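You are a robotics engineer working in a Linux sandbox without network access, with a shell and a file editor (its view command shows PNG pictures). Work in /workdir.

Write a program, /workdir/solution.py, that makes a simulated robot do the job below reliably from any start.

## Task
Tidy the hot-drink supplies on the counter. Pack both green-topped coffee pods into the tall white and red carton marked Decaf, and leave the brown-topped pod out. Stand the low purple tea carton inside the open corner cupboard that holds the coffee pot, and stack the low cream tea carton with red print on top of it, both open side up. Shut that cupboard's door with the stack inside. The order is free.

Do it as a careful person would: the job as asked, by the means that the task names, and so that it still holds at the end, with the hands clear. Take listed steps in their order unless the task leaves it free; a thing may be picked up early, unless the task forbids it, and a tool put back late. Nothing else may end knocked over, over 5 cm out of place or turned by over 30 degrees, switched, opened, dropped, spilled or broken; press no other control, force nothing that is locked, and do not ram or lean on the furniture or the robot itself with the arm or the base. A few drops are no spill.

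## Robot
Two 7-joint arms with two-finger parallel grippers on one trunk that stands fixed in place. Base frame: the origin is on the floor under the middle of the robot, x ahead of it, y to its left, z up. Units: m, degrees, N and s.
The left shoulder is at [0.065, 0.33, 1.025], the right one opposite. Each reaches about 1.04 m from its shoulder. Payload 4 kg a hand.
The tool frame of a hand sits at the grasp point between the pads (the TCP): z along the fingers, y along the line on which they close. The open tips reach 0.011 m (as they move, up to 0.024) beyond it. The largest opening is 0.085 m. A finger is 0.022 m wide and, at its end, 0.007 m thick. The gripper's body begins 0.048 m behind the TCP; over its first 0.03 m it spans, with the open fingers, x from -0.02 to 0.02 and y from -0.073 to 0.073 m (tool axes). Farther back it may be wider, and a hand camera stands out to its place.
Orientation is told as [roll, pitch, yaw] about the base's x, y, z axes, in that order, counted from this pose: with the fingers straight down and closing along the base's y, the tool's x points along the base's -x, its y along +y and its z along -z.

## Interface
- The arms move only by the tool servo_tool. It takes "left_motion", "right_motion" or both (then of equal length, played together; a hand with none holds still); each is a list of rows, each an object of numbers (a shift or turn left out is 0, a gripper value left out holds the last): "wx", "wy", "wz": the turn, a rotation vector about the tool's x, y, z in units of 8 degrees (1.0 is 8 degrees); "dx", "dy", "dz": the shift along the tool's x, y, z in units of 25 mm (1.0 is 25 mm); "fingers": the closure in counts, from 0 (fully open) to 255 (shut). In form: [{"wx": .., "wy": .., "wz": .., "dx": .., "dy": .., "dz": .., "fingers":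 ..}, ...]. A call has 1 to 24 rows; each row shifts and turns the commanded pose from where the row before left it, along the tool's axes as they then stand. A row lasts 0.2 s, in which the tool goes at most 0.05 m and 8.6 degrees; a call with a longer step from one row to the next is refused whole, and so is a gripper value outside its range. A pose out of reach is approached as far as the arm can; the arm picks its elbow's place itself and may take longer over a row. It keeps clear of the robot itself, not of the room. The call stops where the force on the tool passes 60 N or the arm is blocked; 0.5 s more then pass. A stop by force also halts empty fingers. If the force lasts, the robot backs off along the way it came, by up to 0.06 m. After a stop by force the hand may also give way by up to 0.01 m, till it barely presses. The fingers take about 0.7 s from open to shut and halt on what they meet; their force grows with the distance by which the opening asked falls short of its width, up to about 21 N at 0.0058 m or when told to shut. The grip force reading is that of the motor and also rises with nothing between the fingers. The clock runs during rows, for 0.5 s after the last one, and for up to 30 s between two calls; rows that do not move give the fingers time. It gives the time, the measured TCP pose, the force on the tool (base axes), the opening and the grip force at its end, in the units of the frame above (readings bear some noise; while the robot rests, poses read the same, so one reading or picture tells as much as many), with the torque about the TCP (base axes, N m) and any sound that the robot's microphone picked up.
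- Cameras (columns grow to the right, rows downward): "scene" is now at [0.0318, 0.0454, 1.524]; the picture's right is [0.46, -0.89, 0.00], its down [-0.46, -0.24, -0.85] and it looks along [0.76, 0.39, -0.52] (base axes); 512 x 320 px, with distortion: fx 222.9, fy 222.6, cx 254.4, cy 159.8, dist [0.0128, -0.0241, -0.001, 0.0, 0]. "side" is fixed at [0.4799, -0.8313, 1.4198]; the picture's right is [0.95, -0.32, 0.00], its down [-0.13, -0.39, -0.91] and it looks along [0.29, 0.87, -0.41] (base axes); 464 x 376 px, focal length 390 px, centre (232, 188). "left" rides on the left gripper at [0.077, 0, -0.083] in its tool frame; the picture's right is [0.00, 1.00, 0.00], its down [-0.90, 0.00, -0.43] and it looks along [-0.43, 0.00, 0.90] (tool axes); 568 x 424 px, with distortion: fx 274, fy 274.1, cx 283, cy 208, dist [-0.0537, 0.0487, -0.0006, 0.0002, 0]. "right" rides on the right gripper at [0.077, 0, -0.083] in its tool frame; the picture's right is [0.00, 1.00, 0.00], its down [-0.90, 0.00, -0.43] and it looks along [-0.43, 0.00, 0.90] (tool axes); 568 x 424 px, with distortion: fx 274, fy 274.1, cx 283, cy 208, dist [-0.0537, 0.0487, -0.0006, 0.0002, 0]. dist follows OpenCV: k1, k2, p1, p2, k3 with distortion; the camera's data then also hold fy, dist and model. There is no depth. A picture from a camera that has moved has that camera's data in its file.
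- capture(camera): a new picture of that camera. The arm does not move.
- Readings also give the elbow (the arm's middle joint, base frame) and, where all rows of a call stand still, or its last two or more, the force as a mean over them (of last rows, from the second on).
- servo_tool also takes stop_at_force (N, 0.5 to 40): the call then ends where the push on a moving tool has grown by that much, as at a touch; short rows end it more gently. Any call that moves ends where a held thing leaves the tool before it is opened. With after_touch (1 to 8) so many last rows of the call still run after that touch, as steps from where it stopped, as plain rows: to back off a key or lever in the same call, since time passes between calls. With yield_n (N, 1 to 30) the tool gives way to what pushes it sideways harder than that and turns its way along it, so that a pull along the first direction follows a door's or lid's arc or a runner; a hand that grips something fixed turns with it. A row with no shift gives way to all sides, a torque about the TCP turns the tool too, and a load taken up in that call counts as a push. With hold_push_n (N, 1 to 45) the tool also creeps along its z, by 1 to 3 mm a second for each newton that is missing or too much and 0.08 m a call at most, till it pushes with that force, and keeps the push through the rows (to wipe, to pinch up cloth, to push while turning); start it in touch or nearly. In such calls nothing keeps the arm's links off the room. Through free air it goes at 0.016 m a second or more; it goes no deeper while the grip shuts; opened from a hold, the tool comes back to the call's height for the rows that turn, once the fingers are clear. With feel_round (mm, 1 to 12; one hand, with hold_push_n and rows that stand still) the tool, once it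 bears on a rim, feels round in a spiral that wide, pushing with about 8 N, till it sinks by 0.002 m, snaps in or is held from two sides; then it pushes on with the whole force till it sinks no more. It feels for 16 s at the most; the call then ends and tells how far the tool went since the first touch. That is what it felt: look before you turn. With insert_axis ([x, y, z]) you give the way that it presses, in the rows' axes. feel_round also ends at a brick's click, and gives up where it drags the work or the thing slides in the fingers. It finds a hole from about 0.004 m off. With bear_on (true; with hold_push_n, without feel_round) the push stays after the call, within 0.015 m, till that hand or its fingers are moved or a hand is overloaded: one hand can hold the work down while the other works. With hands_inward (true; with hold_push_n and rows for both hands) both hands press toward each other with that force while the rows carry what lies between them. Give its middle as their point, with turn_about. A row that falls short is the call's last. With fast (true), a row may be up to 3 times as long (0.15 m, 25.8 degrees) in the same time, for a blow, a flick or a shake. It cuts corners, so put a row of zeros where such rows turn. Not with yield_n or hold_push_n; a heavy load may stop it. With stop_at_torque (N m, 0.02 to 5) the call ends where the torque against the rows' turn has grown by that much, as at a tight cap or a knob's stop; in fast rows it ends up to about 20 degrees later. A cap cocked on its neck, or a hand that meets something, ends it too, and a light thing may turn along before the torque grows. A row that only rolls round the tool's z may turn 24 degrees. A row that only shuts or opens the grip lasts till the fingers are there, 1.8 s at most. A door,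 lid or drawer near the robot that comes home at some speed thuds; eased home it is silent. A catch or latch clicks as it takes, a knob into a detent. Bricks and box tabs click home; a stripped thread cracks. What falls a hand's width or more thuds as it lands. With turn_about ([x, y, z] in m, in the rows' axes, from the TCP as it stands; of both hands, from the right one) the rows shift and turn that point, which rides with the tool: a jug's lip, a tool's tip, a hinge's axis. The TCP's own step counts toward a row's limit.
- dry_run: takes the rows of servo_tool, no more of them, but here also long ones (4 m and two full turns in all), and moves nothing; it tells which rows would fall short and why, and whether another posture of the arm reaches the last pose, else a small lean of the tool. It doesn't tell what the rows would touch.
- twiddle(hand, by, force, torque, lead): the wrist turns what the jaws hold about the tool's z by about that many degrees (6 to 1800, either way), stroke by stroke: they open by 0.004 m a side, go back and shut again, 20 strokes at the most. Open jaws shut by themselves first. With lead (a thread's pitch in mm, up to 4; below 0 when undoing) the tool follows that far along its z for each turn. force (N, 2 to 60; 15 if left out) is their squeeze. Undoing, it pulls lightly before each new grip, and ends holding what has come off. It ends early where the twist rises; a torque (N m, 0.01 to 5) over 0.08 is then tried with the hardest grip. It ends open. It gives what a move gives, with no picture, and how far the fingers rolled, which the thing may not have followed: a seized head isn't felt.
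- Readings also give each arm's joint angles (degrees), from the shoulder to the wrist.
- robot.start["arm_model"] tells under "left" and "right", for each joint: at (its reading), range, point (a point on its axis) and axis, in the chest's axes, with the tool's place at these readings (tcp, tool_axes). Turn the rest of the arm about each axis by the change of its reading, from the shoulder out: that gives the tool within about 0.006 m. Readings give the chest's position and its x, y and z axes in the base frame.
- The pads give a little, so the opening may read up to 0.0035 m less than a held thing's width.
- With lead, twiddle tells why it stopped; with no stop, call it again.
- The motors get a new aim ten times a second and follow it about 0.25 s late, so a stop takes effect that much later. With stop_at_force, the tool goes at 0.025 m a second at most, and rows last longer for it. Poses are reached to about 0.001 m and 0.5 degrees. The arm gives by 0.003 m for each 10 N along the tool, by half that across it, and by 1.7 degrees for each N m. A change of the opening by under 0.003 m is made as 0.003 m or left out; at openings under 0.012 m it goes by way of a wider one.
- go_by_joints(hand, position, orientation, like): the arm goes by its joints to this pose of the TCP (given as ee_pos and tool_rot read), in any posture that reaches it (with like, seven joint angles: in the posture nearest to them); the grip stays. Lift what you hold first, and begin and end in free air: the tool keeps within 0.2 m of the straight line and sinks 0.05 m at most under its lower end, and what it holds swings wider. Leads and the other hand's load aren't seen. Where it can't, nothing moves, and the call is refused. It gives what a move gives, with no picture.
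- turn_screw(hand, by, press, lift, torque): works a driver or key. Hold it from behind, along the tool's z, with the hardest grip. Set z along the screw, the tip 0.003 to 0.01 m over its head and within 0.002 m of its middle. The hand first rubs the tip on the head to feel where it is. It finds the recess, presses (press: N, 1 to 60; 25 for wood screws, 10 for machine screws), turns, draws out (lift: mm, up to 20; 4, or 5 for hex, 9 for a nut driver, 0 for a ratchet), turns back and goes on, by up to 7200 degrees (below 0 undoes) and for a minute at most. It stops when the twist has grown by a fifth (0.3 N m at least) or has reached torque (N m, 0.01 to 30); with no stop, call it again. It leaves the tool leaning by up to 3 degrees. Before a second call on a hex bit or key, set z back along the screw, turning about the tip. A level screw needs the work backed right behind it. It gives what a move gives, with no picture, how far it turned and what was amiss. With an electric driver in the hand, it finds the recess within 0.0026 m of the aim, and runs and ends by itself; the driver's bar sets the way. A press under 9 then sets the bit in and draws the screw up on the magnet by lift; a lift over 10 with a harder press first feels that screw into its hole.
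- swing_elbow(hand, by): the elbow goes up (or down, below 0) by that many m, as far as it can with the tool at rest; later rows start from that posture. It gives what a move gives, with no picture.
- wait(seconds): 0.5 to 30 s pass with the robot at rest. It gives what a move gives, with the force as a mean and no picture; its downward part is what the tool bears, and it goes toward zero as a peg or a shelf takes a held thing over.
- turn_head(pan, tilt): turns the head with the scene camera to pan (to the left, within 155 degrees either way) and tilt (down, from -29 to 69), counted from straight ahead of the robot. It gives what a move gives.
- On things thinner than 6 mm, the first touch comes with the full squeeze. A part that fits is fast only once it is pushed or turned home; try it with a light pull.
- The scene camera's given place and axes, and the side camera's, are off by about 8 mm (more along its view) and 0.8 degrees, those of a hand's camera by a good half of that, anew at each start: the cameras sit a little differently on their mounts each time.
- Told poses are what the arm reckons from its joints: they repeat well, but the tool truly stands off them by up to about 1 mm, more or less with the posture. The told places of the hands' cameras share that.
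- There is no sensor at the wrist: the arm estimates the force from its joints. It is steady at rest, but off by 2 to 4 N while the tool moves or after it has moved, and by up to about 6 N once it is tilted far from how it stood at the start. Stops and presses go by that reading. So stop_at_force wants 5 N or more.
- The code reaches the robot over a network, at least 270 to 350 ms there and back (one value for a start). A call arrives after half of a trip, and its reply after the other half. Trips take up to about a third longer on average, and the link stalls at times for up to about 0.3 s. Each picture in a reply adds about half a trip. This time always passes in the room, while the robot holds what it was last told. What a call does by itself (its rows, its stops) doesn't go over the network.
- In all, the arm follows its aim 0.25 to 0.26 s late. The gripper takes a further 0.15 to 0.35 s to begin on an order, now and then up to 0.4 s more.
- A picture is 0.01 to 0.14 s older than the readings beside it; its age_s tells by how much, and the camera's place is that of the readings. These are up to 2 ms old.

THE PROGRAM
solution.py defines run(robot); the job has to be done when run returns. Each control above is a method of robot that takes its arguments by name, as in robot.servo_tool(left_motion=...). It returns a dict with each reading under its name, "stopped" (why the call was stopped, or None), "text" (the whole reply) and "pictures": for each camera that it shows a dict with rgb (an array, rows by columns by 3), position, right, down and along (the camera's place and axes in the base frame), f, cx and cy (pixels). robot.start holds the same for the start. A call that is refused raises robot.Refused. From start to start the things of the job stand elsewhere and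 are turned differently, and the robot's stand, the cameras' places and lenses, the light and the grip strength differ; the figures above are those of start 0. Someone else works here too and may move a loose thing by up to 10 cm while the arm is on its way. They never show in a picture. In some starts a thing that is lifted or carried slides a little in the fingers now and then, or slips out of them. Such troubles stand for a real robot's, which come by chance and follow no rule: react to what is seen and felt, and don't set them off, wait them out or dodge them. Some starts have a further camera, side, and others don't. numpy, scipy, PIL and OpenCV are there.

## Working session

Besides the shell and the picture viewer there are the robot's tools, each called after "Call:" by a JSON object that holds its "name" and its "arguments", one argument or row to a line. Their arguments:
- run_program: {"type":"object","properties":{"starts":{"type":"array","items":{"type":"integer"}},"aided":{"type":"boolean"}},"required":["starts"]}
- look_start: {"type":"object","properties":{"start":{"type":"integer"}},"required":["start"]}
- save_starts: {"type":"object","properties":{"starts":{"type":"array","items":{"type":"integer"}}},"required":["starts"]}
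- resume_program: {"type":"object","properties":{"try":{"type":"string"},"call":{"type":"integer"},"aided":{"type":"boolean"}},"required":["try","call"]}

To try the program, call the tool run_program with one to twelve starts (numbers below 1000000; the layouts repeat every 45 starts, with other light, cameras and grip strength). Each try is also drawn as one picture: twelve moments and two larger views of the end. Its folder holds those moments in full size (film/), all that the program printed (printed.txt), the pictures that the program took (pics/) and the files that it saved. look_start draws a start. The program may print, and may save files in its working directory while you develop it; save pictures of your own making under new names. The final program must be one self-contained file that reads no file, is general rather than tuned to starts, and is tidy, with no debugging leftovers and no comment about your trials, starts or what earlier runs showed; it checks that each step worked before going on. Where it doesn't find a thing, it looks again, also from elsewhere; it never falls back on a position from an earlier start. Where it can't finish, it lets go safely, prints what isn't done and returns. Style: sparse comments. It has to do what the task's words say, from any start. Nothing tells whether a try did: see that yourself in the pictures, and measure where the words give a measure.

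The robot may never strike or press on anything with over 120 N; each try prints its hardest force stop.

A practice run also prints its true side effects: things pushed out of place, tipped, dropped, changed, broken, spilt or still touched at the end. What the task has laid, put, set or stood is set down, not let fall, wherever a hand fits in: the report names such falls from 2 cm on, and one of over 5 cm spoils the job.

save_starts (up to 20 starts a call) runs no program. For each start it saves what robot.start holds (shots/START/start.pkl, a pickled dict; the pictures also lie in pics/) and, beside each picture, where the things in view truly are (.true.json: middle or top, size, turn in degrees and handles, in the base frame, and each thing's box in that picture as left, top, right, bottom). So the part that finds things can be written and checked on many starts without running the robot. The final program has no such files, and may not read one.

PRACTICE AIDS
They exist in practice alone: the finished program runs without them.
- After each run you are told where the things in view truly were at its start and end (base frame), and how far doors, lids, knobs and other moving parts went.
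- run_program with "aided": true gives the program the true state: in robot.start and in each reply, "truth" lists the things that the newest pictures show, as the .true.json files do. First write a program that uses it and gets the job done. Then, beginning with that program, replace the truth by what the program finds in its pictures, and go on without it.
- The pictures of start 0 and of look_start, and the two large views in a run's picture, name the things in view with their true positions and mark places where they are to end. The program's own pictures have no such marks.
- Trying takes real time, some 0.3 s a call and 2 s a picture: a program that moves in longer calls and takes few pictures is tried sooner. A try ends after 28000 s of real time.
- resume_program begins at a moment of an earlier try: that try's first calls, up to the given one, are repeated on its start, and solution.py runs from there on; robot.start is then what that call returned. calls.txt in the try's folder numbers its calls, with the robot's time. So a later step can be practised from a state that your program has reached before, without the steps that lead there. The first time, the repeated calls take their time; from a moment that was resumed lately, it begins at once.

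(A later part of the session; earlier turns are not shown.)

Call:
{"name": "run_program", "arguments": {
  "starts": [0,5,8,14,26,40],
  "aided": true
}}

```text
start 0: the program ran to its end; ended at 634 s after 241 calls; force stops 0; side effects: none; picture: runs/019_start0/film.png
truly, at the start (base frame, m): decaf coffee pod middle [0.687, -0.118, 0.91], turned 13.0 degrees; coffee pod box middle [0.941, -0.315, 0.965], turned 25.0 degrees; decaf coffee pod middle [0.631, -0.248, 0.91], turned -51.0 degrees; tea box middle [0.838, -0.057, 0.929], turned -175.0 degrees; appliance garage top [0.807, 0.824, 0.91], turned -45.0 degrees; tea box middle [0.653, 0.056, 0.929], turned -121.0 degrees; appliance garage door middle [0.388, 0.685, 1.098], turned to 95.0 degrees (shut 0.0, open 95.0)
truly, at the end (base frame, m): decaf coffee pod middle [0.928, -0.309, 0.913], turned -84.0 degrees; coffee pod box middle [0.941, -0.315, 0.965], turned 25.0 degrees; decaf coffee pod middle [0.95, -0.321, 0.953], turned 7.0 degrees; tea box middle [0.796, 0.736, 0.947], turned -146.0 degrees; appliance garage top [0.807, 0.824, 0.91], turned -45.0 degrees; tea box middle [0.794, 0.736, 1.028], turned -146.0 degrees; appliance garage door middle [0.666, 0.683, 1.098], turned to -0.0 degrees (shut 0.0, open 95.0); microwave stop button middle [0.332, 0.647, 1.385], slid to -0.0 (shut 0.0, open 0.002); microwave start button middle [0.376, 0.647, 1.385], slid to -0.0 (shut 0.0, open 0.002)
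truly, parts that move: appliance garage door turns from 0 (shut) to 95 (open) degrees: 95 at the start, -0 to 95 on the way, -0 at the end; utensil cabinet top drawer slides from 0 (shut) to 390 (open) mm: 0 at the start, 0 to 0 on the way, 0 at the end; microwave stop button slides from 0 (shut) to 2 (open) mm: -0 at the start, -0 to -0 on the way, -0 at the end; microwave start button slides from 0 (shut) to 2 (open) mm: -0 at the start, -0 to -0 on the way, -0 at the end; microwave time dial turns from 0 (shut) to 330 (open) degrees: 0 at the start, 0 to 0 on the way, 0 at the end; gas range front left knob turns from 0 (shut) to 160 (open) degrees: 0 at the start, 0 to 0 on the way, 0 at the end; corner cabinet drawer slides from 0 (shut) to 380 (open) mm: 0 at the start, 0 to 0 on the way, 0 at the end; utensil cabinet middle drawer slides from 0 (shut) to 390 (open) mm: 0 at the start, 0 to 0 on the way, 0 at the end
move purple carton OnShelf left 32 0.085 0.11
[81 t225 r455]    follow purple m2.9 e[-22  -1   0]0 MOVED
[81 t225 r456] move purple carton OnShelf left 25 0.085 0.18
[83 t228 r462]    follow purple m2.2 e[-22  -1   0]1 
[85 t230 r467]    follow purple m2.5 e[-22  -1   0]1 
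[91 t241 r492]    squeeze m2.5 0.0636 17.7
[93 t243 r500]    hold m2.5 e[-15   0 -15]1 F17
[96 t254 r532]    hold m3.6 e[-12  -6 -15]0 F17
[98 t259 r546]    hold m3.7 e[-12  -7 -13]0 tilt3 F17
[100 t265 r560]    descend -18
[104 t272 r575]    follow purple m5.1 e[-10  -8   2]-1 
[104 t272 r576] move cream carton OnPurple left 39 0.085 1.10
[107 t283 r598]    follow cream m5.8 e[-2 -2  0]0 
[109 t286 r602]    follow cream m7.5 e[-2 -2  0]0 
[113 t294 r617]    squeeze m4.7 0.0644 18.2
the left hand was stopped in row 1 (left hand): the held thing left the tool; the commanded pose is now the measured one
[141 t363 r752] stock 9 views; purple [0.28 0.41 0.95] e[ 0 -1  2]0; decaf [ 0.42 -0.64  0.96] e[-2  2  0]-0; brown [ 0.24 -0.7   0.91] e[-1  2  0]; cream [ 0.14 -0.27  0.93] e[0 0 0]-0
[141 t363 r753] move cream carton OnPurple left 32 0.085 1.27
[144 t380 r782]    follow cream m5.8 e[-1 -1  0]-0 
[146 t382 r787]    follow cream m7.1 e[-1 -1  0]-0 
[150 t390 r801]    squeeze m3.7 0.0644 18.3
the left hand was stopped in row 1 (left hand): the held thing left the tool; the commanded pose is now the measured one
[177 t458 r930] stock 9 views; purple [0.28 0.41 0.95] e[ 0 -2  2]-0; decaf [ 0.42 -0.65  0.96] e[-1  0  0]-1; brown [ 0.24 -0.7   0.91] e[-1  1  0]; cream [ 0.13 -0.27  0.93] e[0 0 0]0
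[177 t458 r931] move cream carton OnPurple left 32 0.085 1.28
[180 t475 r960]    follow cream m5.9 e[-2 -2  0]0 
[182 t477 r965]    follow cream m8.3 e[-2 -2  0]0 
[188 t488 r986]    squeeze m3.7 0.0644 19.2
[190 t490 r992]    hold m4.4 e[-1 -1 -3]0 F19
[193 t501 r1021]    hold m4.5 e[ 1 -2 -2]-0 F19
[195 t504 r1031]    hold m4.2 e[ 1 -1 -3]-0 F19
[196 t508 r1039]    follow purple m6.2 e[-1 -2  2]-0 
[198 t512 r1051]    hold m5.4 e[ 1 -2 -3]-0 F19
[200 t517 r1064]    descend -2
[204 t524 r1078]    follow cream m7.4 e[ 1 -1 -1]-1 
[226 t580 r1181] stock 9 views; purple [0.28 0.4  0.95] e[-2 -6  2]-0; decaf [ 0.42 -0.64  0.96] e[-2  0  0]-1; brown [ 0.24 -0.7   0.91] e[-1  1  0]; cream [0.28 0.41 1.03] e[ 1  1 -1]-0
[226 t580 r1185] door left [0.   0.65 0.   1.2  0.  ]
[236 t620 r1265]    heard click
[237 t623 r1270] door at 0.0
[240 t628 r1283] door seen 0.017453292519943295
Done.
[241 t634 r1291] end

start 5: the program ran to its end; ended at 2613 s after 1021 calls; force stops 0; side effects: none; picture: runs/019_start5/film.png
truly, at the start (base frame, m): decaf coffee pod middle [0.702, 0.016, 0.91], turned 72.0 degrees; coffee pod box middle [0.873, -0.327, 0.965], turned -31.0 degrees; decaf coffee pod middle [0.57, -0.126, 0.91], turned 54.0 degrees; tea box middle [0.903, 0.026, 0.929], turned -76.0 degrees; appliance garage top [0.807, 0.775, 0.91], turned -45.0 degrees; tea box middle [0.592, 0.173, 0.929], turned -145.0 degrees; appliance garage door middle [0.388, 0.635, 1.098], turned to 95.0 degrees (shut 0.0, open 95.0); gas range front left knob middle [0.505, -0.533, 0.803], turned to 0.0 degrees (shut 0.0, open 160.0)
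truly, at the end (base frame, m): decaf coffee pod middle [0.867, -0.315, 0.952], turned 83.0 degrees; coffee pod box middle [0.873, -0.327, 0.965], turned -31.0 degrees; decaf coffee pod middle [0.868, -0.333, 0.913], turned -18.0 degrees; tea box middle [0.783, 0.682, 0.947], turned 30.0 degrees; appliance garage top [0.807, 0.775, 0.91], turned -45.0 degrees; tea box middle [0.783, 0.681, 1.028], turned -149.0 degrees; appliance garage door middle [0.666, 0.633, 1.098], turned to -0.0 degrees (shut 0.0, open 95.0); microwave stop button middle [0.331, 0.597, 1.385], slid to -0.0 (shut 0.0, open 0.002); microwave door middle [0.074, 0.613, 1.5], turned to 0.0 degrees (shut 0.0, open 100.0)
truly, parts that move: appliance garage door turns from 0 (shut) to 95 (open) degrees: 95 at the start, -0 to 95 on the way, -0 at the end; gas range front left knob turns from 0 (shut) to 160 (open) degrees: 0 at the start, 0 to 0 on the way, 0 at the end; utensil cabinet top drawer slides from 0 (shut) to 390 (open) mm: 0 at the start, 0 to 0 on the way, 0 at the end; microwave door turns from 0 (shut) to 100 (open) degrees: 0 at the start, 0 to 0 on the way, 0 at the end; corner cabinet drawer slides from 0 (shut) to 380 (open) mm: 0 at the start, 0 to 0 on the way, 0 at the end; utensil cabinet middle drawer slides from 0 (shut) to 390 (open) mm: 0 at the start, 0 to 0 on the way, 0 at the end; microwave stop button slides from 0 (shut) to 2 (open) mm: -0 at the start, -0 to -0 on the way, -0 at the end
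missed left servo_tool None
[862 t2221 r3994]    follow purple m7.0 e[-1  1  0]0 
[862 t2221 r3994]    low merit brown -2.1 e[0 0 0]
[864 t2223 r3998]    follow purple m5.9 e[-1  1  0]0 
[864 t2223 r3998]    low merit brown -0.4 e[0 0 0]
[868 t2231 r4011]    squeeze m4.9 0.0634 26.1
the left hand was stopped in row 1 (left hand): the held thing left the tool; the commanded pose is now the measured one
[893 t2291 r4112] stock 9 views; decaf [ 0.36 -0.61  0.96] e[1 0 0]-0; cream [ 0.08 -0.11  0.93] e[0 0 0]-0; brown [ 0.25 -0.65  0.91] e[1 0 0]; purple [ 0.08 -0.45  0.93] e[0 0 0]0
[893 t2291 r4113] move purple carton OnShelf left 39 0.085 0.48
[895 t2307 r4131]    travel missed left servo_tool None
[898 t2312 r4139]    follow purple m7.1 e[-1  2  0]-1 
[900 t2314 r4143]    follow purple m4.6 e[-1  2  0]-1 
[906 t2325 r4164]    squeeze m4.6 0.0637 19.7
the purple carton has tilted in the fingers
[910 t2334 r4187]    descend 20
[935 t2397 r4324] stock 9 views; decaf [ 0.36 -0.61  0.96] e[2 0 0]0; cream [ 0.08 -0.11  0.93] e[ 0 -1  0]-0; brown [ 0.25 -0.65  0.91] e[1 0 0]; purple [ 0.08 -0.45  0.93] e[0 0 0]-0
[935 t2397 r4325] move purple carton OnShelf left 39 0.085 0.29
[938 t2413 r4356]    follow purple m6.8 e[-1  1  0]-0 
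[940 t2416 r4362]    follow purple m4.5 e[-1  1  0]-0 
[946 t2427 r4388]    squeeze m4.1 0.0634 19.2
[948 t2429 r4394]    hold m4.2 e[-1  1 -4]-1 F19
[953 t2441 r4430]    hold m3.8 e[ 0 -1 -5]-1 F19
[955 t2446 r4447]    hold m3.4 e[ 3 -1 -6]2 F19
[957 t2451 r4461]    descend -7
[961 t2457 r4476]    follow purple m7.6 e[-1  2  2]1 
[961 t2457 r4477] move cream carton OnPurple left 39 0.085 0.36
[963 t2465 r4492]    follow cream m7.1 e[1 0 0]-0 
[965 t2467 r4497]    follow cream m5.7 e[1 0 0]-0 
[970 t2476 r4519]    squeeze m4.0 0.0653 11.5
[972 t2478 r4526]    hold m3.3 e[0 1 1]0 F11
[974 t2484 r4548]    hold m3.1 e[0 1 0]-1 F10
[976 t2487 r4559]    hold m3.0 e[-1  1  0]0 F10
[977 t2490 r4567]    follow purple m5.1 e[0 0 2]0 
[979 t2495 r4582]    hold m3.5 e[-1  1 -1]-0 F10
[981 t2499 r4594]    descend 0
[985 t2506 r4609]    follow cream m8.1 e[ 1  1 -1]-0 
[1005 t2560 r4721] stock 9 views; decaf [ 0.36 -0.61  0.96] e[ 1 -1  0]0; cream [0.27 0.4  1.03] e[ 1  4 -1]-0; brown [ 0.25 -0.65  0.91] e[ 1 -1  0]; purple [0.27 0.4  0.95] e[-2 -1  2]0
[1005 t2560 r4724] door left [0.   0.65 0.   1.2  0.  ]
[1016 t2601 r4821]    heard click
[1017 t2603 r4825] door at 0.0
[1020 t2608 r4837] door seen 0.017453292519943295
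Done.
[1021 t2613 r4845] end

start 8: the program ran to its end; ended at 537 s after 202 calls; force stops 0; side effects: none; picture: runs/019_start8/film.png
truly, at the start (base frame, m): decaf coffee pod middle [0.881, 0.097, 0.91], turned 89.0 degrees; coffee pod box middle [0.888, -0.187, 0.965], turned -144.0 degrees; decaf coffee pod middle [0.717, -0.221, 0.91], turned 103.0 degrees; tea box middle [0.889, -0.065, 0.929], turned -10.0 degrees; appliance garage top [0.757, 0.724, 0.91], turned -45.0 degrees; tea box middle [0.75, 0.15, 0.929], turned -66.0 degrees; appliance garage door middle [0.338, 0.585, 1.098], turned to 95.0 degrees (shut 0.0, open 95.0); microwave start button middle [0.326, 0.547, 1.385], slid to -0.0 (shut 0.0, open 0.002); microwave stop button middle [0.282, 0.547, 1.385], slid to -0.0 (shut 0.0, open 0.002); microwave time dial middle [0.304, 0.538, 1.507], turned to 0.0 degrees (shut 0.0, open 330.0)
truly, at the end (base frame, m): decaf coffee pod middle [0.889, -0.192, 0.952], turned 121.0 degrees; coffee pod box middle [0.888, -0.187, 0.965], turned -144.0 degrees; decaf coffee pod middle [0.884, -0.192, 0.913], turned 78.0 degrees; tea box middle [0.734, 0.627, 0.947], turned 45.0 degrees; appliance garage top [0.757, 0.724, 0.91], turned -45.0 degrees; tea box middle [0.733, 0.624, 1.028], turned 44.0 degrees; appliance garage door middle [0.616, 0.583, 1.098], turned to -0.0 degrees (shut 0.0, open 95.0); microwave start button middle [0.326, 0.547, 1.385], slid to -0.0 (shut 0.0, open 0.002); microwave stop button middle [0.282, 0.547, 1.385], slid to -0.0 (shut 0.0, open 0.002); microwave time dial middle [0.304, 0.538, 1.507], turned to 0.0 degrees (shut 0.0, open 330.0); microwave door middle [0.024, 0.563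, 1.5], turned to 0.0 degrees (shut 0.0, open 100.0)
truly, parts that move: appliance garage door turns from 0 (shut) to 95 (open) degrees: 95 at the start, -0 to 95 on the way, -0 at the end; microwave start button slides from 0 (shut) to 2 (open) mm: -0 at the start, -0 to -0 on the way, -0 at the end; microwave stop button slides from 0 (shut) to 2 (open) mm: -0 at the start, -0 to -0 on the way, -0 at the end; microwave time dial turns from 0 (shut) to 330 (open) degrees: 0 at the start, 0 to 0 on the way, 0 at the end; utensil cabinet top drawer slides from 0 (shut) to 390 (open) mm: 0 at the start, 0 to 0 on the way, 0 at the end; microwave door turns from 0 (shut) to 100 (open) degrees: 0 at the start, 0 to 0 on the way, 0 at the end; gas range front left knob turns from 0 (shut) to 160 (open) degrees: 0 at the start, 0 to 0 on the way, 0 at the end; corner cabinet drawer slides from 0 (shut) to 380 (open) mm: 0 at the start, 0 to 0 on the way, 0 at the end
.2
[72 t225 r462]    hold m4.1 e[-1 -1  1] F18
[72 t225 r462]    low merit green -1.4 e[0 0 0]
[74 t230 r473]    hold m4.0 e[-1  0  2] F17
[74 t230 r473]    follow decaf m5.5 e[-1  0  0]0 
[76 t233 r483]    hold m3.8 e[-1  0  2] F17
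[76 t233 r483]    follow decaf m0.6 e[-1  0  0]0 
[78 t239 r494]    descend None
[79 t239 r496]    hold m3.7 e[-1  1  4] F17
[79 t239 r496]    follow decaf m1.4 e[-1  0  0]0 
[80 t241 r502]    heard thud
[83 t245 r512]    follow decaf m6.0 e[-1  0  0]0 
[83 t245 r513] move purple carton OnShelf left 39 0.085 0.38
[88 t263 r545]    follow purple m7.9 e[-1  0  0]-0 
[90 t265 r550]    follow purple m5.7 e[-1  0  0]-0 
[95 t275 r568]    squeeze m5.6 0.0641 14.1
[97 t277 r575]    hold m5.2 e[-1  0 -1]-1 F14
[100 t286 r599]    hold m5.0 e[ 0 -1 -3]0 F14
[102 t291 r612]    hold m5.6 e[ 0 -1 -3]-0 F14
[104 t296 r623]    descend -4
[108 t303 r638]    follow purple m8.3 e[-1 -2  2]-0 
[108 t303 r639] move cream carton OnPurple left 39 0.085 0.43
[110 t310 r653]    follow cream m7.1 e[0 1 0]0 
[112 t313 r658]    follow cream m5.1 e[0 1 0]0 
[117 t322 r677]    squeeze m6.2 0.0643 19.3
[119 t324 r683]    hold m5.7 e[0 1 0]0 F19
[125 t338 r722]    hold m5.5 e[-1  0 -2]1 F19
[127 t342 r732]    hold m6.1 e[-1  0 -2]1 F19
[128 t345 r740]    follow purple m4.5 e[ 0 -2  2]-0 
[130 t350 r756]    hold m5.1 e[-1  0 -1]1 F18
[132 t355 r768]    descend -1
[136 t362 r783]    follow cream m6.5 e[-1  0 -1]1 
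[136 t362 r784] move green pod IntoDecaf right 38 0.078 0.44
[141 t380 r814]    follow green m6.9 e[-1 -1  0] 
[143 t382 r818]    follow green m7.6 e[-1 -1  0] 
[148 t392 r834]    squeeze m6.0 0.048 16.0
[150 t394 r840]    hold m4.7 e[-5 -2  6] F16
[153 t402 r860]    hold m5.1 e[-4 -2  6] F16
[153 t402 r861]    follow decaf m4.3 e[-1  0  0]-0 
[155 t406 r870]    hold m4.3 e[-5 -2  7] F16
[155 t406 r870]    follow decaf m2.5 e[-1  0  0]-0 
[157 t411 r883]    descend None
[158 t411 r885]    hold m4.4 e[-5 -2  7] F16
[158 t411 r886]    follow decaf m1.7 e[-1  0  0]-0 
[159 t413 r890]    heard thud
[162 t417 r899]    follow decaf m4.6 e[-1  0  0]0 
[186 t480 r1015] stock 9 views; purple [0.27 0.4  0.95] e[-4 -6  2]0; decaf [ 0.43 -0.41  0.96] e[0 0 0]-0; cream [0.27 0.4  1.03] e[ 0  1 -1]1; brown [ 0.41 -0.52  0.91] e[-1 -1  0]
[186 t480 r1018] door left [0.   0.65 0.   1.2  0.3 ]
[191 t500 r1055]    travel missed left go_by_joints None
[197 t524 r1117]    heard click
[198 t526 r1121] door at 0.0
[201 t531 r1131] door seen 0.0
Done.
[202 t537 r1140] end

start 14: the program ran to its end; ended at 3163 s after 1206 calls; force stops 0; side effects: none; picture: runs/019_start14/film.png
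truly, at the start (base frame, m): decaf coffee pod middle [0.559, 0.112, 0.91], turned 177.0 degrees; coffee pod box middle [0.784, -0.107, 0.965], turned 102.0 degrees; decaf coffee pod middle [0.571, -0.107, 0.91], turned -48.0 degrees; tea box middle [0.772, 0.225, 0.929], turned 86.0 degrees; appliance garage top [0.757, 0.775, 0.91], turned -45.0 degrees; tea box middle [0.9, 0.149, 0.929], turned 41.0 degrees; appliance garage door middle [0.338, 0.635, 1.098], turned to 95.0 degrees (shut 0.0, open 95.0); microwave start button middle [0.325, 0.597, 1.385], slid to -0.0 (shut 0.0, open 0.002); microwave stop button middle [0.281, 0.597, 1.385], slid to -0.0 (shut 0.0, open 0.002); microwave time dial middle [0.303, 0.588, 1.507], turned to 0.0 degrees (shut 0.0, open 330.0)
truly, at the end (base frame, m): decaf coffee pod middle [0.775, -0.097, 0.952], turned 107.0 degrees; coffee pod box middle [0.784, -0.107, 0.965], turned 102.0 degrees; decaf coffee pod middle [0.777, -0.117, 0.913], turned -4.0 degrees; tea box middle [0.732, 0.675, 0.947], turned -124.0 degrees; appliance garage top [0.757, 0.775, 0.91], turned -45.0 degrees; tea box middle [0.725, 0.667, 1.027], turned 54.0 degrees; appliance garage door middle [0.616, 0.633, 1.098], turned to -0.0 degrees (shut 0.0, open 95.0); microwave start button middle [0.325, 0.597, 1.385], slid to -0.0 (shut 0.0, open 0.002); microwave stop button middle [0.281, 0.597, 1.385], slid to -0.0 (shut 0.0, open 0.002); microwave time dial middle [0.303, 0.588, 1.507], turned to 0.0 degrees (shut 0.0, open 330.0); microwave door middle [0.024, 0.613, 1.5], turned to 0.0 degrees (shut 0.0, open 100.0)
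truly, parts that move: appliance garage door turns from 0 (shut) to 95 (open) degrees: 95 at the start, -0 to 95 on the way, -0 at the end; microwave start button slides from 0 (shut) to 2 (open) mm: -0 at the start, -0 to -0 on the way, -0 at the end; microwave stop button slides from 0 (shut) to 2 (open) mm: -0 at the start, -0 to -0 on the way, -0 at the end; microwave time dial turns from 0 (shut) to 330 (open) degrees: 0 at the start, 0 to 0 on the way, 0 at the end; utensil cabinet top drawer slides from 0 (shut) to 390 (open) mm: 0 at the start, 0 to 0 on the way, 0 at the end; microwave door turns from 0 (shut) to 100 (open) degrees: 0 at the start, 0 to 0 on the way, 0 at the end; gas range front left knob turns from 0 (shut) to 160 (open) degrees: 0 at the start, 0 to 0 on the way, 0 at the end; corner cabinet drawer slides from 0 (shut) to 380 (open) mm: 0 at the start, 0 to 0 on the way, 0 at the end
n row 10 (left hand): the held thing left the tool; the commanded pose is now the measured one
[1051 t2720 r4901] stock 9 views; decaf [ 0.32 -0.39  0.96] e[0 0 0]0; brown [ 0.3  -0.53  0.91] e[-2  1  0]; purple [0.27 0.4  0.95] e[-2 -1  2]0; cream [ 0.33 -0.04  0.93] e[-2  0  0]-0
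[1051 t2720 r4901] move cream carton OnPurple left 32 0.085 0.33
[1053 t2732 r4924]    follow cream m5.6 e[-1 -1  0]-0 
[1055 t2735 r4929]    follow cream m5.5 e[-1 -1  0]-0 
[1060 t2744 r4946]    squeeze m3.8 0.0648 11.9
[1062 t2745 r4952]    hold m3.5 e[ -3   0 -20]-1 F12
[1062 t2745 r4953]    low merit purple -0.9 e[-2 -1  2]0
there is no way to carry the cream carton
[1063 t2750 r4964]    descend -20
[1089 t2820 r5104] stock 9 views; decaf [ 0.32 -0.39  0.96] e[0 0 0]0; brown [ 0.3  -0.53  0.91] e[-1  1  0]; purple [0.27 0.4  0.95] e[-2 -1  2]0; cream [ 0.33 -0.04  0.93] e[-1  1  0]-0
[1089 t2820 r5104] move cream carton OnPurple left 32 0.085 0.32
[1091 t2834 r5127]    follow cream m5.4 e[-1  0  0]-0 
[1093 t2836 r5131]    follow cream m5.6 e[-1  0  0]-0 
[1098 t2845 r5148]    squeeze m3.5 0.0648 15.7
[1100 t2847 r5156]    hold m3.2 e[-1 -1  1]-0 F15
the cream carton has tilted in the fingers
[1104 t2864 r5201]    descend 1
[1128 t2926 r5322] stock 9 views; decaf [ 0.32 -0.39  0.96] e[0 0 0]0; brown [ 0.3  -0.53  0.91] e[-1  1  0]; purple [0.27 0.39 0.95] e[-3 -2  2]0; cream [0.16 0.24 0.93] e[-2  0  0]0
[1128 t2926 r5322] move cream carton OnPurple left 32 0.085 0.25
[1130 t2936 r5340]    follow cream m5.4 e[-2  0  0]0 
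[1132 t2938 r5346]    follow cream m5.6 e[-2  0  0]0 
[1137 t2948 r5366]    squeeze m4.1 0.0648 15.7
[1139 t2950 r5373]    hold m4.4 e[-1 -1 -8]1 F15
[1141 t2953 r5381]    hold m4.2 e[ 5  6 -8]1 F15
[1143 t2956 r5391]    hold m4.8 e[ 7  3 -9]1 F15
[1144 t2960 r5399]    follow purple m6.7 e[-2 -2  2]-0 
[1146 t2964 r5410]    hold m5.0 e[ 5  6 -8]2 F15
[1148 t2969 r5422]    descend -9
[1152 t2976 r5435]    follow cream m7.0 e[-2  0  0]1 
[1175 t3035 r5548] stock 9 views; decaf [ 0.32 -0.39  0.96] e[0 0 0]0; brown [ 0.3  -0.53  0.91] e[-2  1  0]; cream [0.26 0.39 1.03] e[-2  0  0]1
[1193 t3099 r5678] stock 16 views; decaf [ 0.32 -0.39  0.96] e[0 0 0]0; brown [ 0.3  -0.53  0.91] e[-2  1  0]; cream [0.26 0.39 1.03] e[-2  0  0]1; purple [0.27 0.4  0.95] e[-2 -1  2]0
[1193 t3099 r5681] door left [0.   0.65 0.   1.2  0.  ]
[1201 t3150 r5795]    heard click
[1202 t3152 r5800] door at 0.0
[1205 t3157 r5813] door seen 0.008726646259971648
Done.
[1206 t3163 r5823] end

start 26: the program ran to its end; ended at 1055 s after 381 calls; force stops 0; side effects: none; picture: runs/019_start26/film.png
truly, at the start (base frame, m): decaf coffee pod middle [0.573, -0.25, 0.91], turned -38.0 degrees; coffee pod box middle [0.811, -0.019, 0.965], turned 34.0 degrees; decaf coffee pod middle [0.543, -0.074, 0.91], turned -30.0 degrees; tea box middle [0.91, 0.07, 0.929], turned -90.0 degrees; appliance garage top [0.757, 0.724, 0.91], turned -45.0 degrees; tea box middle [0.705, 0.149, 0.929], turned 67.0 degrees; appliance garage door middle [0.338, 0.585, 1.098], turned to 95.0 degrees (shut 0.0, open 95.0); microwave start button middle [0.326, 0.547, 1.385], slid to -0.0 (shut 0.0, open 0.002)
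truly, at the end (base frame, m): decaf coffee pod middle [0.805, -0.01, 0.913], turned -39.0 degrees; coffee pod box middle [0.811, -0.019, 0.965], turned 34.0 degrees; decaf coffee pod middle [0.815, -0.007, 0.952], turned -132.0 degrees; tea box middle [0.735, 0.626, 0.947], turned -122.0 degrees; appliance garage top [0.757, 0.724, 0.91], turned -45.0 degrees; tea box middle [0.732, 0.621, 1.028], turned 58.0 degrees; appliance garage door middle [0.616, 0.583, 1.098], turned to -0.0 degrees (shut 0.0, open 95.0); microwave start button middle [0.326, 0.547, 1.385], slid to -0.0 (shut 0.0, open 0.002); microwave door middle [0.024, 0.563, 1.5], turned to 0.0 degrees (shut 0.0, open 100.0)
truly, parts that move: appliance garage door turns from 0 (shut) to 95 (open) degrees: 95 at the start, -0 to 95 on the way, -0 at the end; microwave start button slides from 0 (shut) to 2 (open) mm: -0 at the start, -0 to -0 on the way, -0 at the end; corner cabinet drawer slides from 0 (shut) to 380 (open) mm: 0 at the start, 0 to 0 on the way, 0 at the end; utensil cabinet top drawer slides from 0 (shut) to 390 (open) mm: 0 at the start, 0 to 0 on the way, 0 at the end; microwave door turns from 0 (shut) to 100 (open) degrees: 0 at the start, 0 to 0 on the way, 0 at the end; gas range front left knob turns from 0 (shut) to 160 (open) degrees: 0 at the start, 0 to 0 on the way, 0 at the end; utensil cabinet middle drawer slides from 0 (shut) to 390 (open) mm: 0 at the start, 0 to 0 on the way, 0 at the end; mug cabinet door turns from 0 (shut) to 100 (open) degrees: 0 at the start, 0 to 0 on the way, 0 at the end
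  hold m5.1 e[-1  1  1]2 tilt4 F35
[232 t648 r1349]    descend 4
[236 t652 r1359]    follow purple m3.3 e[-1  1  0]1 
[236 t652 r1360] move purple carton OnShelf left 39 0.085 0.54
[240 t663 r1378]    follow purple m6.5 e[0 1 0]0 
[242 t665 r1383]    follow purple m6.0 e[0 1 0]0 
[246 t673 r1396]    squeeze m5.1 0.0617 24.5
the left hand was stopped in row 1 (left hand): the held thing left the tool; the commanded pose is now the measured one
[272 t739 r1525] stock 9 views; decaf [ 0.34 -0.25  0.96] e[ 2 -1  0]-1; brown [ 0.32 -0.53  0.91] e[ 1 -1  0]; cream [0.18 0.07 0.93] e[-1 -1  0]0; purple [ 0.1  -0.36  0.93] e[0 0 0]-0
[272 t739 r1526] move purple carton OnShelf left 39 0.085 0.24
[275 t755 r1551]    follow purple m6.0 e[0 1 0]-0 
[277 t757 r1556]    follow purple m3.6 e[0 1 0]-0 
[283 t768 r1577]    squeeze m5.3 0.0611 22.4
[285 t770 r1583]    hold m5.0 e[ 0  1 -5]-0 F22
[288 t780 r1607]    hold m4.2 e[ 2  5 -4]-0 tilt5 F22
[290 t784 r1619]    hold m4.0 e[ 2  4 -3]-1 tilt5 F23
[292 t789 r1631]    descend -9
[296 t796 r1644]    follow purple m8.1 e[ 0 -2  2]-0 
[296 t796 r1645] move cream carton OnPurple left 39 0.085 0.13
[298 t800 r1652]    follow cream m6.3 e[ 0 -1  0]0 
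[300 t803 r1656]    follow cream m5.5 e[ 0 -1  0]0 
[305 t812 r1673]    squeeze m4.4 0.0644 17.8
[307 t814 r1681]    hold m4.3 e[ 2  1 -2]-1 F18
[309 t818 r1693]    hold m4.2 e[ 2  2 -2]-0 F18
[311 t821 r1701]    hold m5.6 e[ 3  1 -2]-0 F18
[312 t824 r1709]    follow purple m5.5 e[ 0 -2  2]-0 
[314 t828 r1722]    hold m4.5 e[ 2  2 -1]-1 F18
[316 t833 r1733]    descend -2
[320 t840 r1747]    follow cream m5.1 e[ 2  1 -1]-0 
[343 t901 r1854] stock 9 views; decaf [ 0.34 -0.25  0.96] e[ 2 -1  0]-1; brown [ 0.32 -0.53  0.91] e[ 1 -1  0]; cream [0.27 0.39 1.03] e[ 0 -1 -1]0; purple [0.26 0.39 0.95] e[-7 -8  2]1
[343 t901 r1858] door left [0.   0.65 0.   1.2  0.  ]
there is no free way for the left arm
[347 t918 r1887] door seen None
[347 t918 r1890] door left [ 0.    0.65 -1.57  1.2  -0.45]
[351 t935 r1923]    travel missed left go_by_joints None
there is no free way for the left arm
[355 t950 r1954] door seen None
[355 t950 r1963] door left [0.75 0.65 1.57 1.2  0.3 ]
[360 t979 r2012]    travel missed left go_by_joints None
[365 t995 r2045] door at 44.1
[369 t1010 r2073] door seen 0.767944870877505
[369 t1010 r2078] door left [0.  0.8 0.8 0.  0. ]
[376 t1041 r2138]    heard click
[377 t1043 r2141] door at 0.0
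[380 t1049 r2152] door seen 0.017453292519943295
Done.
[381 t1054 r2160] end

start 40: the program ran to its end; ended at 665 s after 259 calls; force stops 0; side effects: none; picture: runs/019_start40/film.png
truly, at the start (base frame, m): decaf coffee pod middle [0.912, 0.008, 0.91], turned 67.0 degrees; coffee pod box middle [0.845, 0.095, 0.965], turned -87.0 degrees; decaf coffee pod middle [0.735, -0.302, 0.91], turned -37.0 degrees; tea box middle [0.947, 0.219, 0.929], turned -97.0 degrees; appliance garage top [0.807, 0.824, 0.91], turned -45.0 degrees; tea box middle [0.698, 0.192, 0.929], turned -9.0 degrees; appliance garage door middle [0.388, 0.685, 1.098], turned to 95.0 degrees (shut 0.0, open 95.0); microwave stop button middle [0.332, 0.647, 1.385], slid to -0.0 (shut 0.0, open 0.002); microwave start button middle [0.376, 0.647, 1.385], slid to -0.0 (shut 0.0, open 0.002); gas range front left knob middle [0.505, -0.483, 0.803], turned to 0.0 degrees (shut 0.0, open 160.0)
truly, at the end (base frame, m): decaf coffee pod middle [0.837, 0.084, 0.913], turned 141.0 degrees; coffee pod box middle [0.845, 0.095, 0.965], turned -87.0 degrees; decaf coffee pod middle [0.843, 0.105, 0.953], turned -86.0 degrees; tea box middle [0.784, 0.723, 0.947], turned -136.0 degrees; appliance garage top [0.807, 0.824, 0.91], turned -45.0 degrees; tea box middle [0.784, 0.721, 1.028], turned 43.0 degrees; appliance garage door middle [0.666, 0.683, 1.098], turned to -0.0 degrees (shut 0.0, open 95.0); microwave stop button middle [0.332, 0.647, 1.385], slid to -0.0 (shut 0.0, open 0.002); microwave start button middle [0.376, 0.647, 1.385], slid to -0.0 (shut 0.0, open 0.002)
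truly, parts that move: appliance garage door turns from 0 (shut) to 95 (open) degrees: 95 at the start, -0 to 95 on the way, -0 at the end; microwave stop button slides from 0 (shut) to 2 (open) mm: -0 at the start, -0 to -0 on the way, -0 at the end; microwave start button slides from 0 (shut) to 2 (open) mm: -0 at the start, -0 to -0 on the way, -0 at the end; gas range front left knob turns from 0 (shut) to 160 (open) degrees: 0 at the start, 0 to 0 on the way, 0 at the end; utensil cabinet top drawer slides from 0 (shut) to 390 (open) mm: 0 at the start, 0 to 0 on the way, 0 at the end; corner cabinet drawer slides from 0 (shut) to 380 (open) mm: 0 at the start, 0 to 0 on the way, 0 at the end; utensil cabinet middle drawer slides from 0 (shut) to 390 (open) mm: 0 at the start, 0 to 0 on the way, 0 at the end; microwave door turns from 0 (shut) to 100 (open) degrees: 0 at the start, 0 to 0 on the way, 0 at the end
purple m5.1 e[1 1 0]0 
[104 t265 r553] move purple carton OnShelf left 46 0.085 0.56
[107 t275 r571]    follow purple m7.2 e[-1  0  0]0 
[109 t277 r576]    follow purple m5.8 e[-1  0  0]0 
[113 t285 r590]    squeeze m5.2 0.0636 20.2
the left hand was stopped in row 1 (left hand): the held thing left the tool; the commanded pose is now the measured one
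[138 t342 r706] stock 9 views; decaf [ 0.34 -0.23  0.96] e[0 0 0]0; cream [ 0.19 -0.13  0.93] e[-2  0  0]1; brown [ 0.43 -0.52  0.91] e[ 0 -1  0]; purple [ 0.1  -0.36  0.93] e[-1  0  0]-0
[138 t342 r707] move purple carton OnShelf left 46 0.085 0.52
[144 t372 r755]    follow purple m6.9 e[-1  0  0]-0 
[146 t374 r759]    follow purple m5.8 e[-1  0  0]-0 
[151 t384 r777]    squeeze m5.6 0.0644 10.7
[153 t385 r783]    hold m6.1 e[-1  1 -3]-0 F11
[156 t395 r808]    hold m6.1 e[-1  1 -3]-0 F11
[158 t400 r820]    hold m6.0 e[-1  0 -3]-0 F11
[160 t405 r832]    descend -4
[164 t412 r847]    follow purple m7.4 e[-2  0  2]1 
[164 t412 r848] move cream carton OnPurple left 32 0.085 0.36
[166 t417 r857]    follow cream m5.9 e[-1  0  0]1 
[168 t420 r862]    follow cream m6.7 e[-1  0  0]1 
[172 t428 r878]    squeeze m4.0 0.0644 22.1
the left hand was stopped in row 2 (left hand): the held thing left the tool; the commanded pose is now the measured one
[198 t489 r995] stock 9 views; decaf [ 0.34 -0.23  0.96] e[ 0 -1  0]0; brown [ 0.43 -0.52  0.91] e[ 0 -1  0]; purple [0.27 0.4  0.95] e[ 0 -1  2]-0; cream [ 0.19 -0.13  0.93] e[-1  0  0]-0
[198 t489 r996] move cream carton OnPurple left 32 0.085 0.39
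[200 t501 r1015]    follow cream m6.8 e[-1  0  0]0 
[202 t504 r1020]    follow cream m7.0 e[-1  0  0]0 
[207 t514 r1039]    squeeze m4.6 0.0648 11.2
[209 t515 r1046]    hold m4.3 e[-1  1  0]0 F12
[211 t522 r1063]    hold m4.6 e[-1  1  0]1 F12
[213 t525 r1072]    hold m5.1 e[ 0  2 -1]1 F12
[214 t528 r1079]    follow purple m6.6 e[-1 -1  2]-0 
[216 t533 r1091]    hold m5.0 e[-1  0 -1]1 F11
[218 t538 r1102]    descend -1
[222 t545 r1116]    follow cream m7.5 e[-1  0 -1]1 
[244 t600 r1217] stock 9 views; decaf [ 0.34 -0.23  0.96] e[0 0 0]0; brown [ 0.43 -0.52  0.91] e[ 0 -1  0]; purple [0.27 0.4  0.95] e[-3 -3  2]1; cream [0.27 0.4  1.03] e[-1  1 -1]1
[244 t600 r1221] door left [0.   0.65 1.57 1.2  0.  ]
[247 t619 r1255]    travel missed left go_by_joints None
[248 t625 r1267]    travel missed left go_by_joints None
[254 t650 r1324]    heard click
[255 t652 r1329] door at 0.0
[258 t659 r1344] door seen 0.0
Done.
[259 t665 r1353] end
```

```bash
cd /workdir; cat /tmp/top.txt | head -12; ls -la --time-style=full-iso runs/019_*/log.pkl; for s in 5 14; do echo == $s; grep -v -E "stock|follow|low merit" runs/019_start$s/printed.txt | cut -c1-110 | sed 's/; the commanded.*//' | head -90; done
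```

```text
top - 23:31:54 up 15:49,  0 users,  load average: 0.75, 0.60, 0.49
Tasks: 95 total, 1 running, 94 sleep, 0 d-sleep, 0 stopped, 0 zombie
%Cpu(s):  0.0 us,  0.0 sy,  0.0 ni,100.0 id,  0.0 wa,  0.0 hi,  0.0 si,  0.0 st 
MiB Mem :   3984.7 total,   2966.8 free,    835.2 used,    404.4 buff/cache     
MiB Swap:      0.0 total,      0.0 free,      0.0 used.   3149.5 avail Mem 

  PID USER      PR  NI    VIRT    RES    SHR S  %CPU  %MEM     TIME+ COMMAND
    1 root      10 -10   70068  16708  10048 S   0.0   0.4   1:38.14 process_a+
    2 root      20   0       0      0      0 S   0.0   0.0   0:00.00 kthreadd
    3 root      20   0       0      0      0 S   0.0   0.0   0:00.00 pool_work+
    4 root       0 -20       0      0      0 I   0.0   0.0   0:00.00 kworker/R+
    5 root       0 -20       0      0      0 I   0.0   0.0   0:00.00 kworker/R+
-rw-r--r-- 1 agent agent  55792516 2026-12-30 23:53:00.751888660 +0000 runs/019_start0/log.pkl
-rw-r--r-- 1 agent agent 307553599 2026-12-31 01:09:09.960055661 +0000 runs/019_start14/log.pkl
-rw-r--r-- 1 agent agent  87276354 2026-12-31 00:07:30.995920467 +0000 runs/019_start26/log.pkl
-rw-r--r-- 1 agent agent  61596473 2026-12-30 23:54:41.295892335 +0000 runs/019_start40/log.pkl
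-rw-r--r-- 1 agent agent 251922474 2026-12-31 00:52:15.700018591 +0000 runs/019_start5/log.pkl
-rw-r--r-- 1 agent agent  45557200 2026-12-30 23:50:29.987883150 +0000 runs/019_start8/log.pkl
== 5
[19 t58 r101] room e [-5.  0.] 0.2
[24 t81 r148] room e [4. 4.] -0.1
[24 t81 r197] move green pod IntoDecaf right 48 0.078 0.47
[36 t132 r268]    squeeze m5.2 0.0483 18.4
[38 t134 r274]    hold m4.0 e[-1 -1  1] F19
the right arm was stopped in row 7 (right hand): the held thing left the tool
[65 t200 r396] move green pod IntoDecaf right 48 0.078 0.48
[76 t226 r440]    squeeze m5.5 0.048 18.3
[78 t228 r447]    hold m4.2 e[-1 -1  2] F18
[80 t234 r461]    hold m3.9 e[-1  0  1] F18
[82 t238 r471]    hold m3.8 e[-1  0  1] F18
[84 t242 r484]    descend None
[85 t242 r485]    hold m3.9 e[-2  1  2] F18
[86 t245 r491]    heard thud
[89 t249 r502] move green pod IntoDecaf right 48 0.078 0.22
[99 t267 r540]    squeeze m5.5 0.0483 17.9
[101 t269 r546]    hold m3.8 e[ 0 -1  0] F18
[103 t275 r561]    hold m3.9 e[-1 -1  1] F17
[105 t279 r573]    hold m3.7 e[-1 -1  1] F18
[107 t284 r583]    descend None
[108 t284 r585]    hold m3.9 e[-1  0  2] F18
[112 t290 r598] move purple carton OnWorktop left 30 0.04 1.54
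[122 t317 r649]    squeeze m2.3 0.0026 28.3
the purple carton has tilted in the fingers
[125 t324 r670]    descend 0
[154 t396 r808] move purple carton OnWorktop left 30 0.04 1.41
[163 t424 r859]    squeeze m2.1 0.0026 29.1
the purple carton has tilted in the fingers
[166 t430 r876]    descend 1
[192 t489 r990] move purple carton OnWorktop left 30 0.04 1.40
[201 t515 r1036]    squeeze m2.0 0.0026 28.5
the left hand was stopped in row 5 (left hand): the held thing left the tool
[230 t583 r1167] move purple carton OnWorktop left 30 0.04 1.41
[239 t608 r1213]    squeeze m2.2 0.0019 28.0
the purple carton has tilted in the fingers
[242 t615 r1229]    descend 0
[269 t681 r1357] move purple carton OnWorktop left 30 0.04 1.42
[278 t706 r1401]    squeeze m1.6 0.0019 28.5
the left hand was stopped in row 5 (left hand): the held thing left the tool
[306 t768 r1524] move purple carton OnWorktop left 30 0.04 1.39
[314 t793 r1563]    squeeze m2.5 0.0019 28.3
the purple carton has tilted in the fingers
[317 t799 r1579]    descend 1
[343 t861 r1696] move purple carton OnWorktop left 30 0.04 1.39
[351 t888 r1741]    squeeze m2.9 0.0019 28.6
the purple carton has tilted in the fingers
[354 t894 r1757]    descend 0
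[381 t962 r1885] move purple carton OnWorktop left 30 0.04 1.42
[390 t989 r1927]    squeeze m1.6 0.0019 28.1
the purple carton has tilted in the fingers
[393 t996 r1944]    descend 1
[419 t1061 r2059] move purple carton OnWorktop left 30 0.04 1.42
[427 t1087 r2098]    squeeze m2.0 0.0019 27.5
the purple carton has tilted in the fingers
[430 t1093 r2114]    descend 2
[458 t1164 r2238] move purple carton OnWorktop left 30 0.04 1.39
[466 t1189 r2275]    squeeze m1.6 0.0019 28.2
the purple carton has tilted in the fingers
[469 t1195 r2291]    descend 1
[494 t1255 r2398] move purple carton OnWorktop left 30 0.04 1.40
[502 t1280 r2439]    squeeze m2.0 0.0019 27.8
the purple carton has tilted in the fingers
[505 t1286 r2455]    descend 1
[532 t1350 r2575] move purple carton OnWorktop left 30 0.04 1.39
[540 t1377 r2616]    squeeze m2.9 0.0019 28.0
the purple carton has tilted in the fingers
[543 t1383 r2631]    descend 1
[568 t1442 r2732] move purple carton OnWorktop left 30 0.04 1.40
[576 t1468 r2772]    squeeze m2.2 0.0019 28.1
the purple carton has tilted in the fingers
[579 t1474 r2786]    descend 1
[606 t1540 r2891] move purple carton OnWorktop left 30 0.04 1.40
[614 t1567 r2934]    squeeze m2.2 0.0026 28.3
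the purple carton has tilted in the fingers
[617 t1573 r2948]    descend 0
[643 t1634 r3048] move purple carton OnWorktop left 30 0.04 1.40
the fingers met something on their way to the purple carton
[674 t1725 r3195] move purple carton OnWorktop left 30 0.04 1.41
[682 t1747 r3232]    squeeze m1.9 0.0019 28.1
the purple carton has tilted in the fingers
[685 t1753 r3249]    descend 1
[711 t1817 r3363] move purple carton OnWorktop left 30 0.04 1.40
[719 t1842 r3402]    squeeze m2.0 0.0019 27.7
the purple carton has tilted in the fingers
[722 t1848 r3416]    descend 1
[748 t1912 r3519] move purple carton OnWorktop left 30 0.04 1.41
[756 t1937 r3555]    squeeze m2.3 0.0019 27.7
the purple carton has tilted in the fingers
[759 t1943 r3568]    descend 1
[784 t2002 r3659] move purple carton OnWorktop left 30 0.04 1.41
== 14
[20 t57 r93] room e [-2.  3.] -0.1
[26 t81 r140] room e [-0.  4.] 0.1
[26 t81 r177] move green pod IntoDecaf left 28 0.078 0.47
[37 t122 r234]    squeeze m7.0 0.048 16.7
[39 t124 r239]    hold m5.1 e[-3  1  0] F16
[41 t128 r250]    hold m5.2 e[-3  0  2] F17
[43 t132 r261]    hold m5.3 e[-3 -1  1] F16
[45 t137 r271]    descend None
[46 t137 r272]    hold m5.0 e[-3  0  2] F17
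[47 t139 r276]    heard thud
[50 t143 r285] move green pod IntoDecaf left 28 0.078 0.43
[60 t161 r313]    squeeze m6.7 0.0488 20.7
[62 t164 r320]    hold m4.7 e[-1  0  0] F18
[64 t169 r335]    hold m5.7 e[-1  0 -1] F19
[66 t173 r343]    hold m5.2 e[-1 -1  0] F18
[68 t178 r353]    descend None
[69 t178 r354]    hold m5.1 e[-2 -1  0] F18
[73 t184 r368] move purple carton OnWorktop left 60 0.04 1.08
[81 t201 r396]    squeeze m4.0 0.0019 38.1
the purple carton has tilted in the fingers
[84 t207 r413]    descend 1
[112 t277 r552] move purple carton OnWorktop left 60 0.04 1.21
[120 t302 r594]    squeeze m3.8 0.0019 38.1
the purple carton has tilted in the fingers
[123 t308 r612]    descend 1
[148 t372 r735] move purple carton OnWorktop left 60 0.04 1.15
[156 t393 r770]    squeeze m3.4 0.0019 37.3
the purple carton has tilted in the fingers
[159 t399 r786]    descend 0
[185 t466 r913] move purple carton OnWorktop left 60 0.04 1.17
[193 t489 r950]    squeeze m5.6 0.0024 38.9
the purple carton has tilted in the fingers
[196 t496 r967]    descend 0
[221 t559 r1089] move purple carton OnWorktop left 60 0.04 1.17
[229 t583 r1129]    squeeze m5.2 0.0024 38.7
the purple carton has tilted in the fingers
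[232 t590 r1146]    descend 0
[257 t656 r1270] move purple carton OnWorktop left 60 0.04 1.26
[265 t680 r1310]    squeeze m3.8 0.0029 39.0
the purple carton has tilted in the fingers
[268 t686 r1326]    descend 0
[278 t710 r1367]    travel missed left servo_tool None
[295 t756 r1457] move purple carton OnWorktop left 60 0.04 1.18
[303 t779 r1495]    squeeze m3.9 0.0029 38.4
the purple carton has tilted in the fingers
[306 t785 r1511]    descend 0
[333 t855 r1635] move purple carton OnWorktop left 60 0.04 1.15
[341 t878 r1674]    squeeze m3.8 0.0019 37.8
the purple carton has tilted in the fingers
[344 t885 r1689]    descend 0
[370 t949 r1805] move purple carton OnWorktop left 60 0.04 1.17
[378 t972 r1842]    squeeze m3.4 0.0019 37.7
the purple carton has tilted in the fingers
[381 t979 r1859]    descend 0
[406 t1046 r1980] move purple carton OnWorktop left 60 0.04 1.16
[414 t1069 r2015]    squeeze m3.3 0.0019 37.5
the purple carton has tilted in the fingers
[417 t1076 r2031]    descend 1
[443 t1138 r2139] move purple carton OnWorktop left 60 0.04 1.17
[451 t1162 r2175]    squeeze m3.8 0.0019 37.7
the purple carton has tilted in the fingers
[454 t1168 r2190]    descend 1
[479 t1230 r2292] move purple carton OnWorktop left 60 0.04 1.16
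[487 t1253 r2326]    squeeze m3.5 0.0019 38.4
the purple carton has tilted in the fingers
[490 t1259 r2341]    descend 0
[516 t1322 r2453] move purple carton OnWorktop left 60 0.04 1.18
[524 t1346 r2493]    squeeze m3.5 0.0019 37.9
the purple carton has tilted in the fingers
[527 t1352 r2510]    descend 0
[555 t1422 r2631] move purple carton OnWorktop left 60 0.04 1.14
[563 t1445 r2665]    squeeze m3.4 0.0019 38.1
the left hand was stopped in row 5 (left hand): the held thing left the tool
[591 t1512 r2780] move purple carton OnWorktop left 60 0.04 1.17
[599 t1536 r2811]    squeeze m3.4 0.0019 37.4
the purple carton has tilted in the fingers
[602 t1542 r2825]    descend 1
[627 t1611 r2938] move purple carton OnWorktop left 60 0.04 1.14
[635 t1634 r2970]    squeeze m3.4 0.0019 37.6
the purple carton has tilted in the fingers
[638 t1641 r2984]    descend 1
[663 t1704 r3079]    travel missed left servo_tool None
[665 t1708 r3095] move purple carton OnWorktop left 60 0.04 1.16
[673 t1733 r3132]    squeeze m3.5 0.0019 38.2
the purple carton has tilted in the fingers
[676 t1739 r3149]    descend 2
[701 t1800 r3260] move purple carton OnWorktop left 60 0.04 1.16
[709 t1824 r3297]    squeeze m3.5 0.0019 37.7
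the purple carton has tilted in the fingers
[712 t1830 r3313]    descend 0
```

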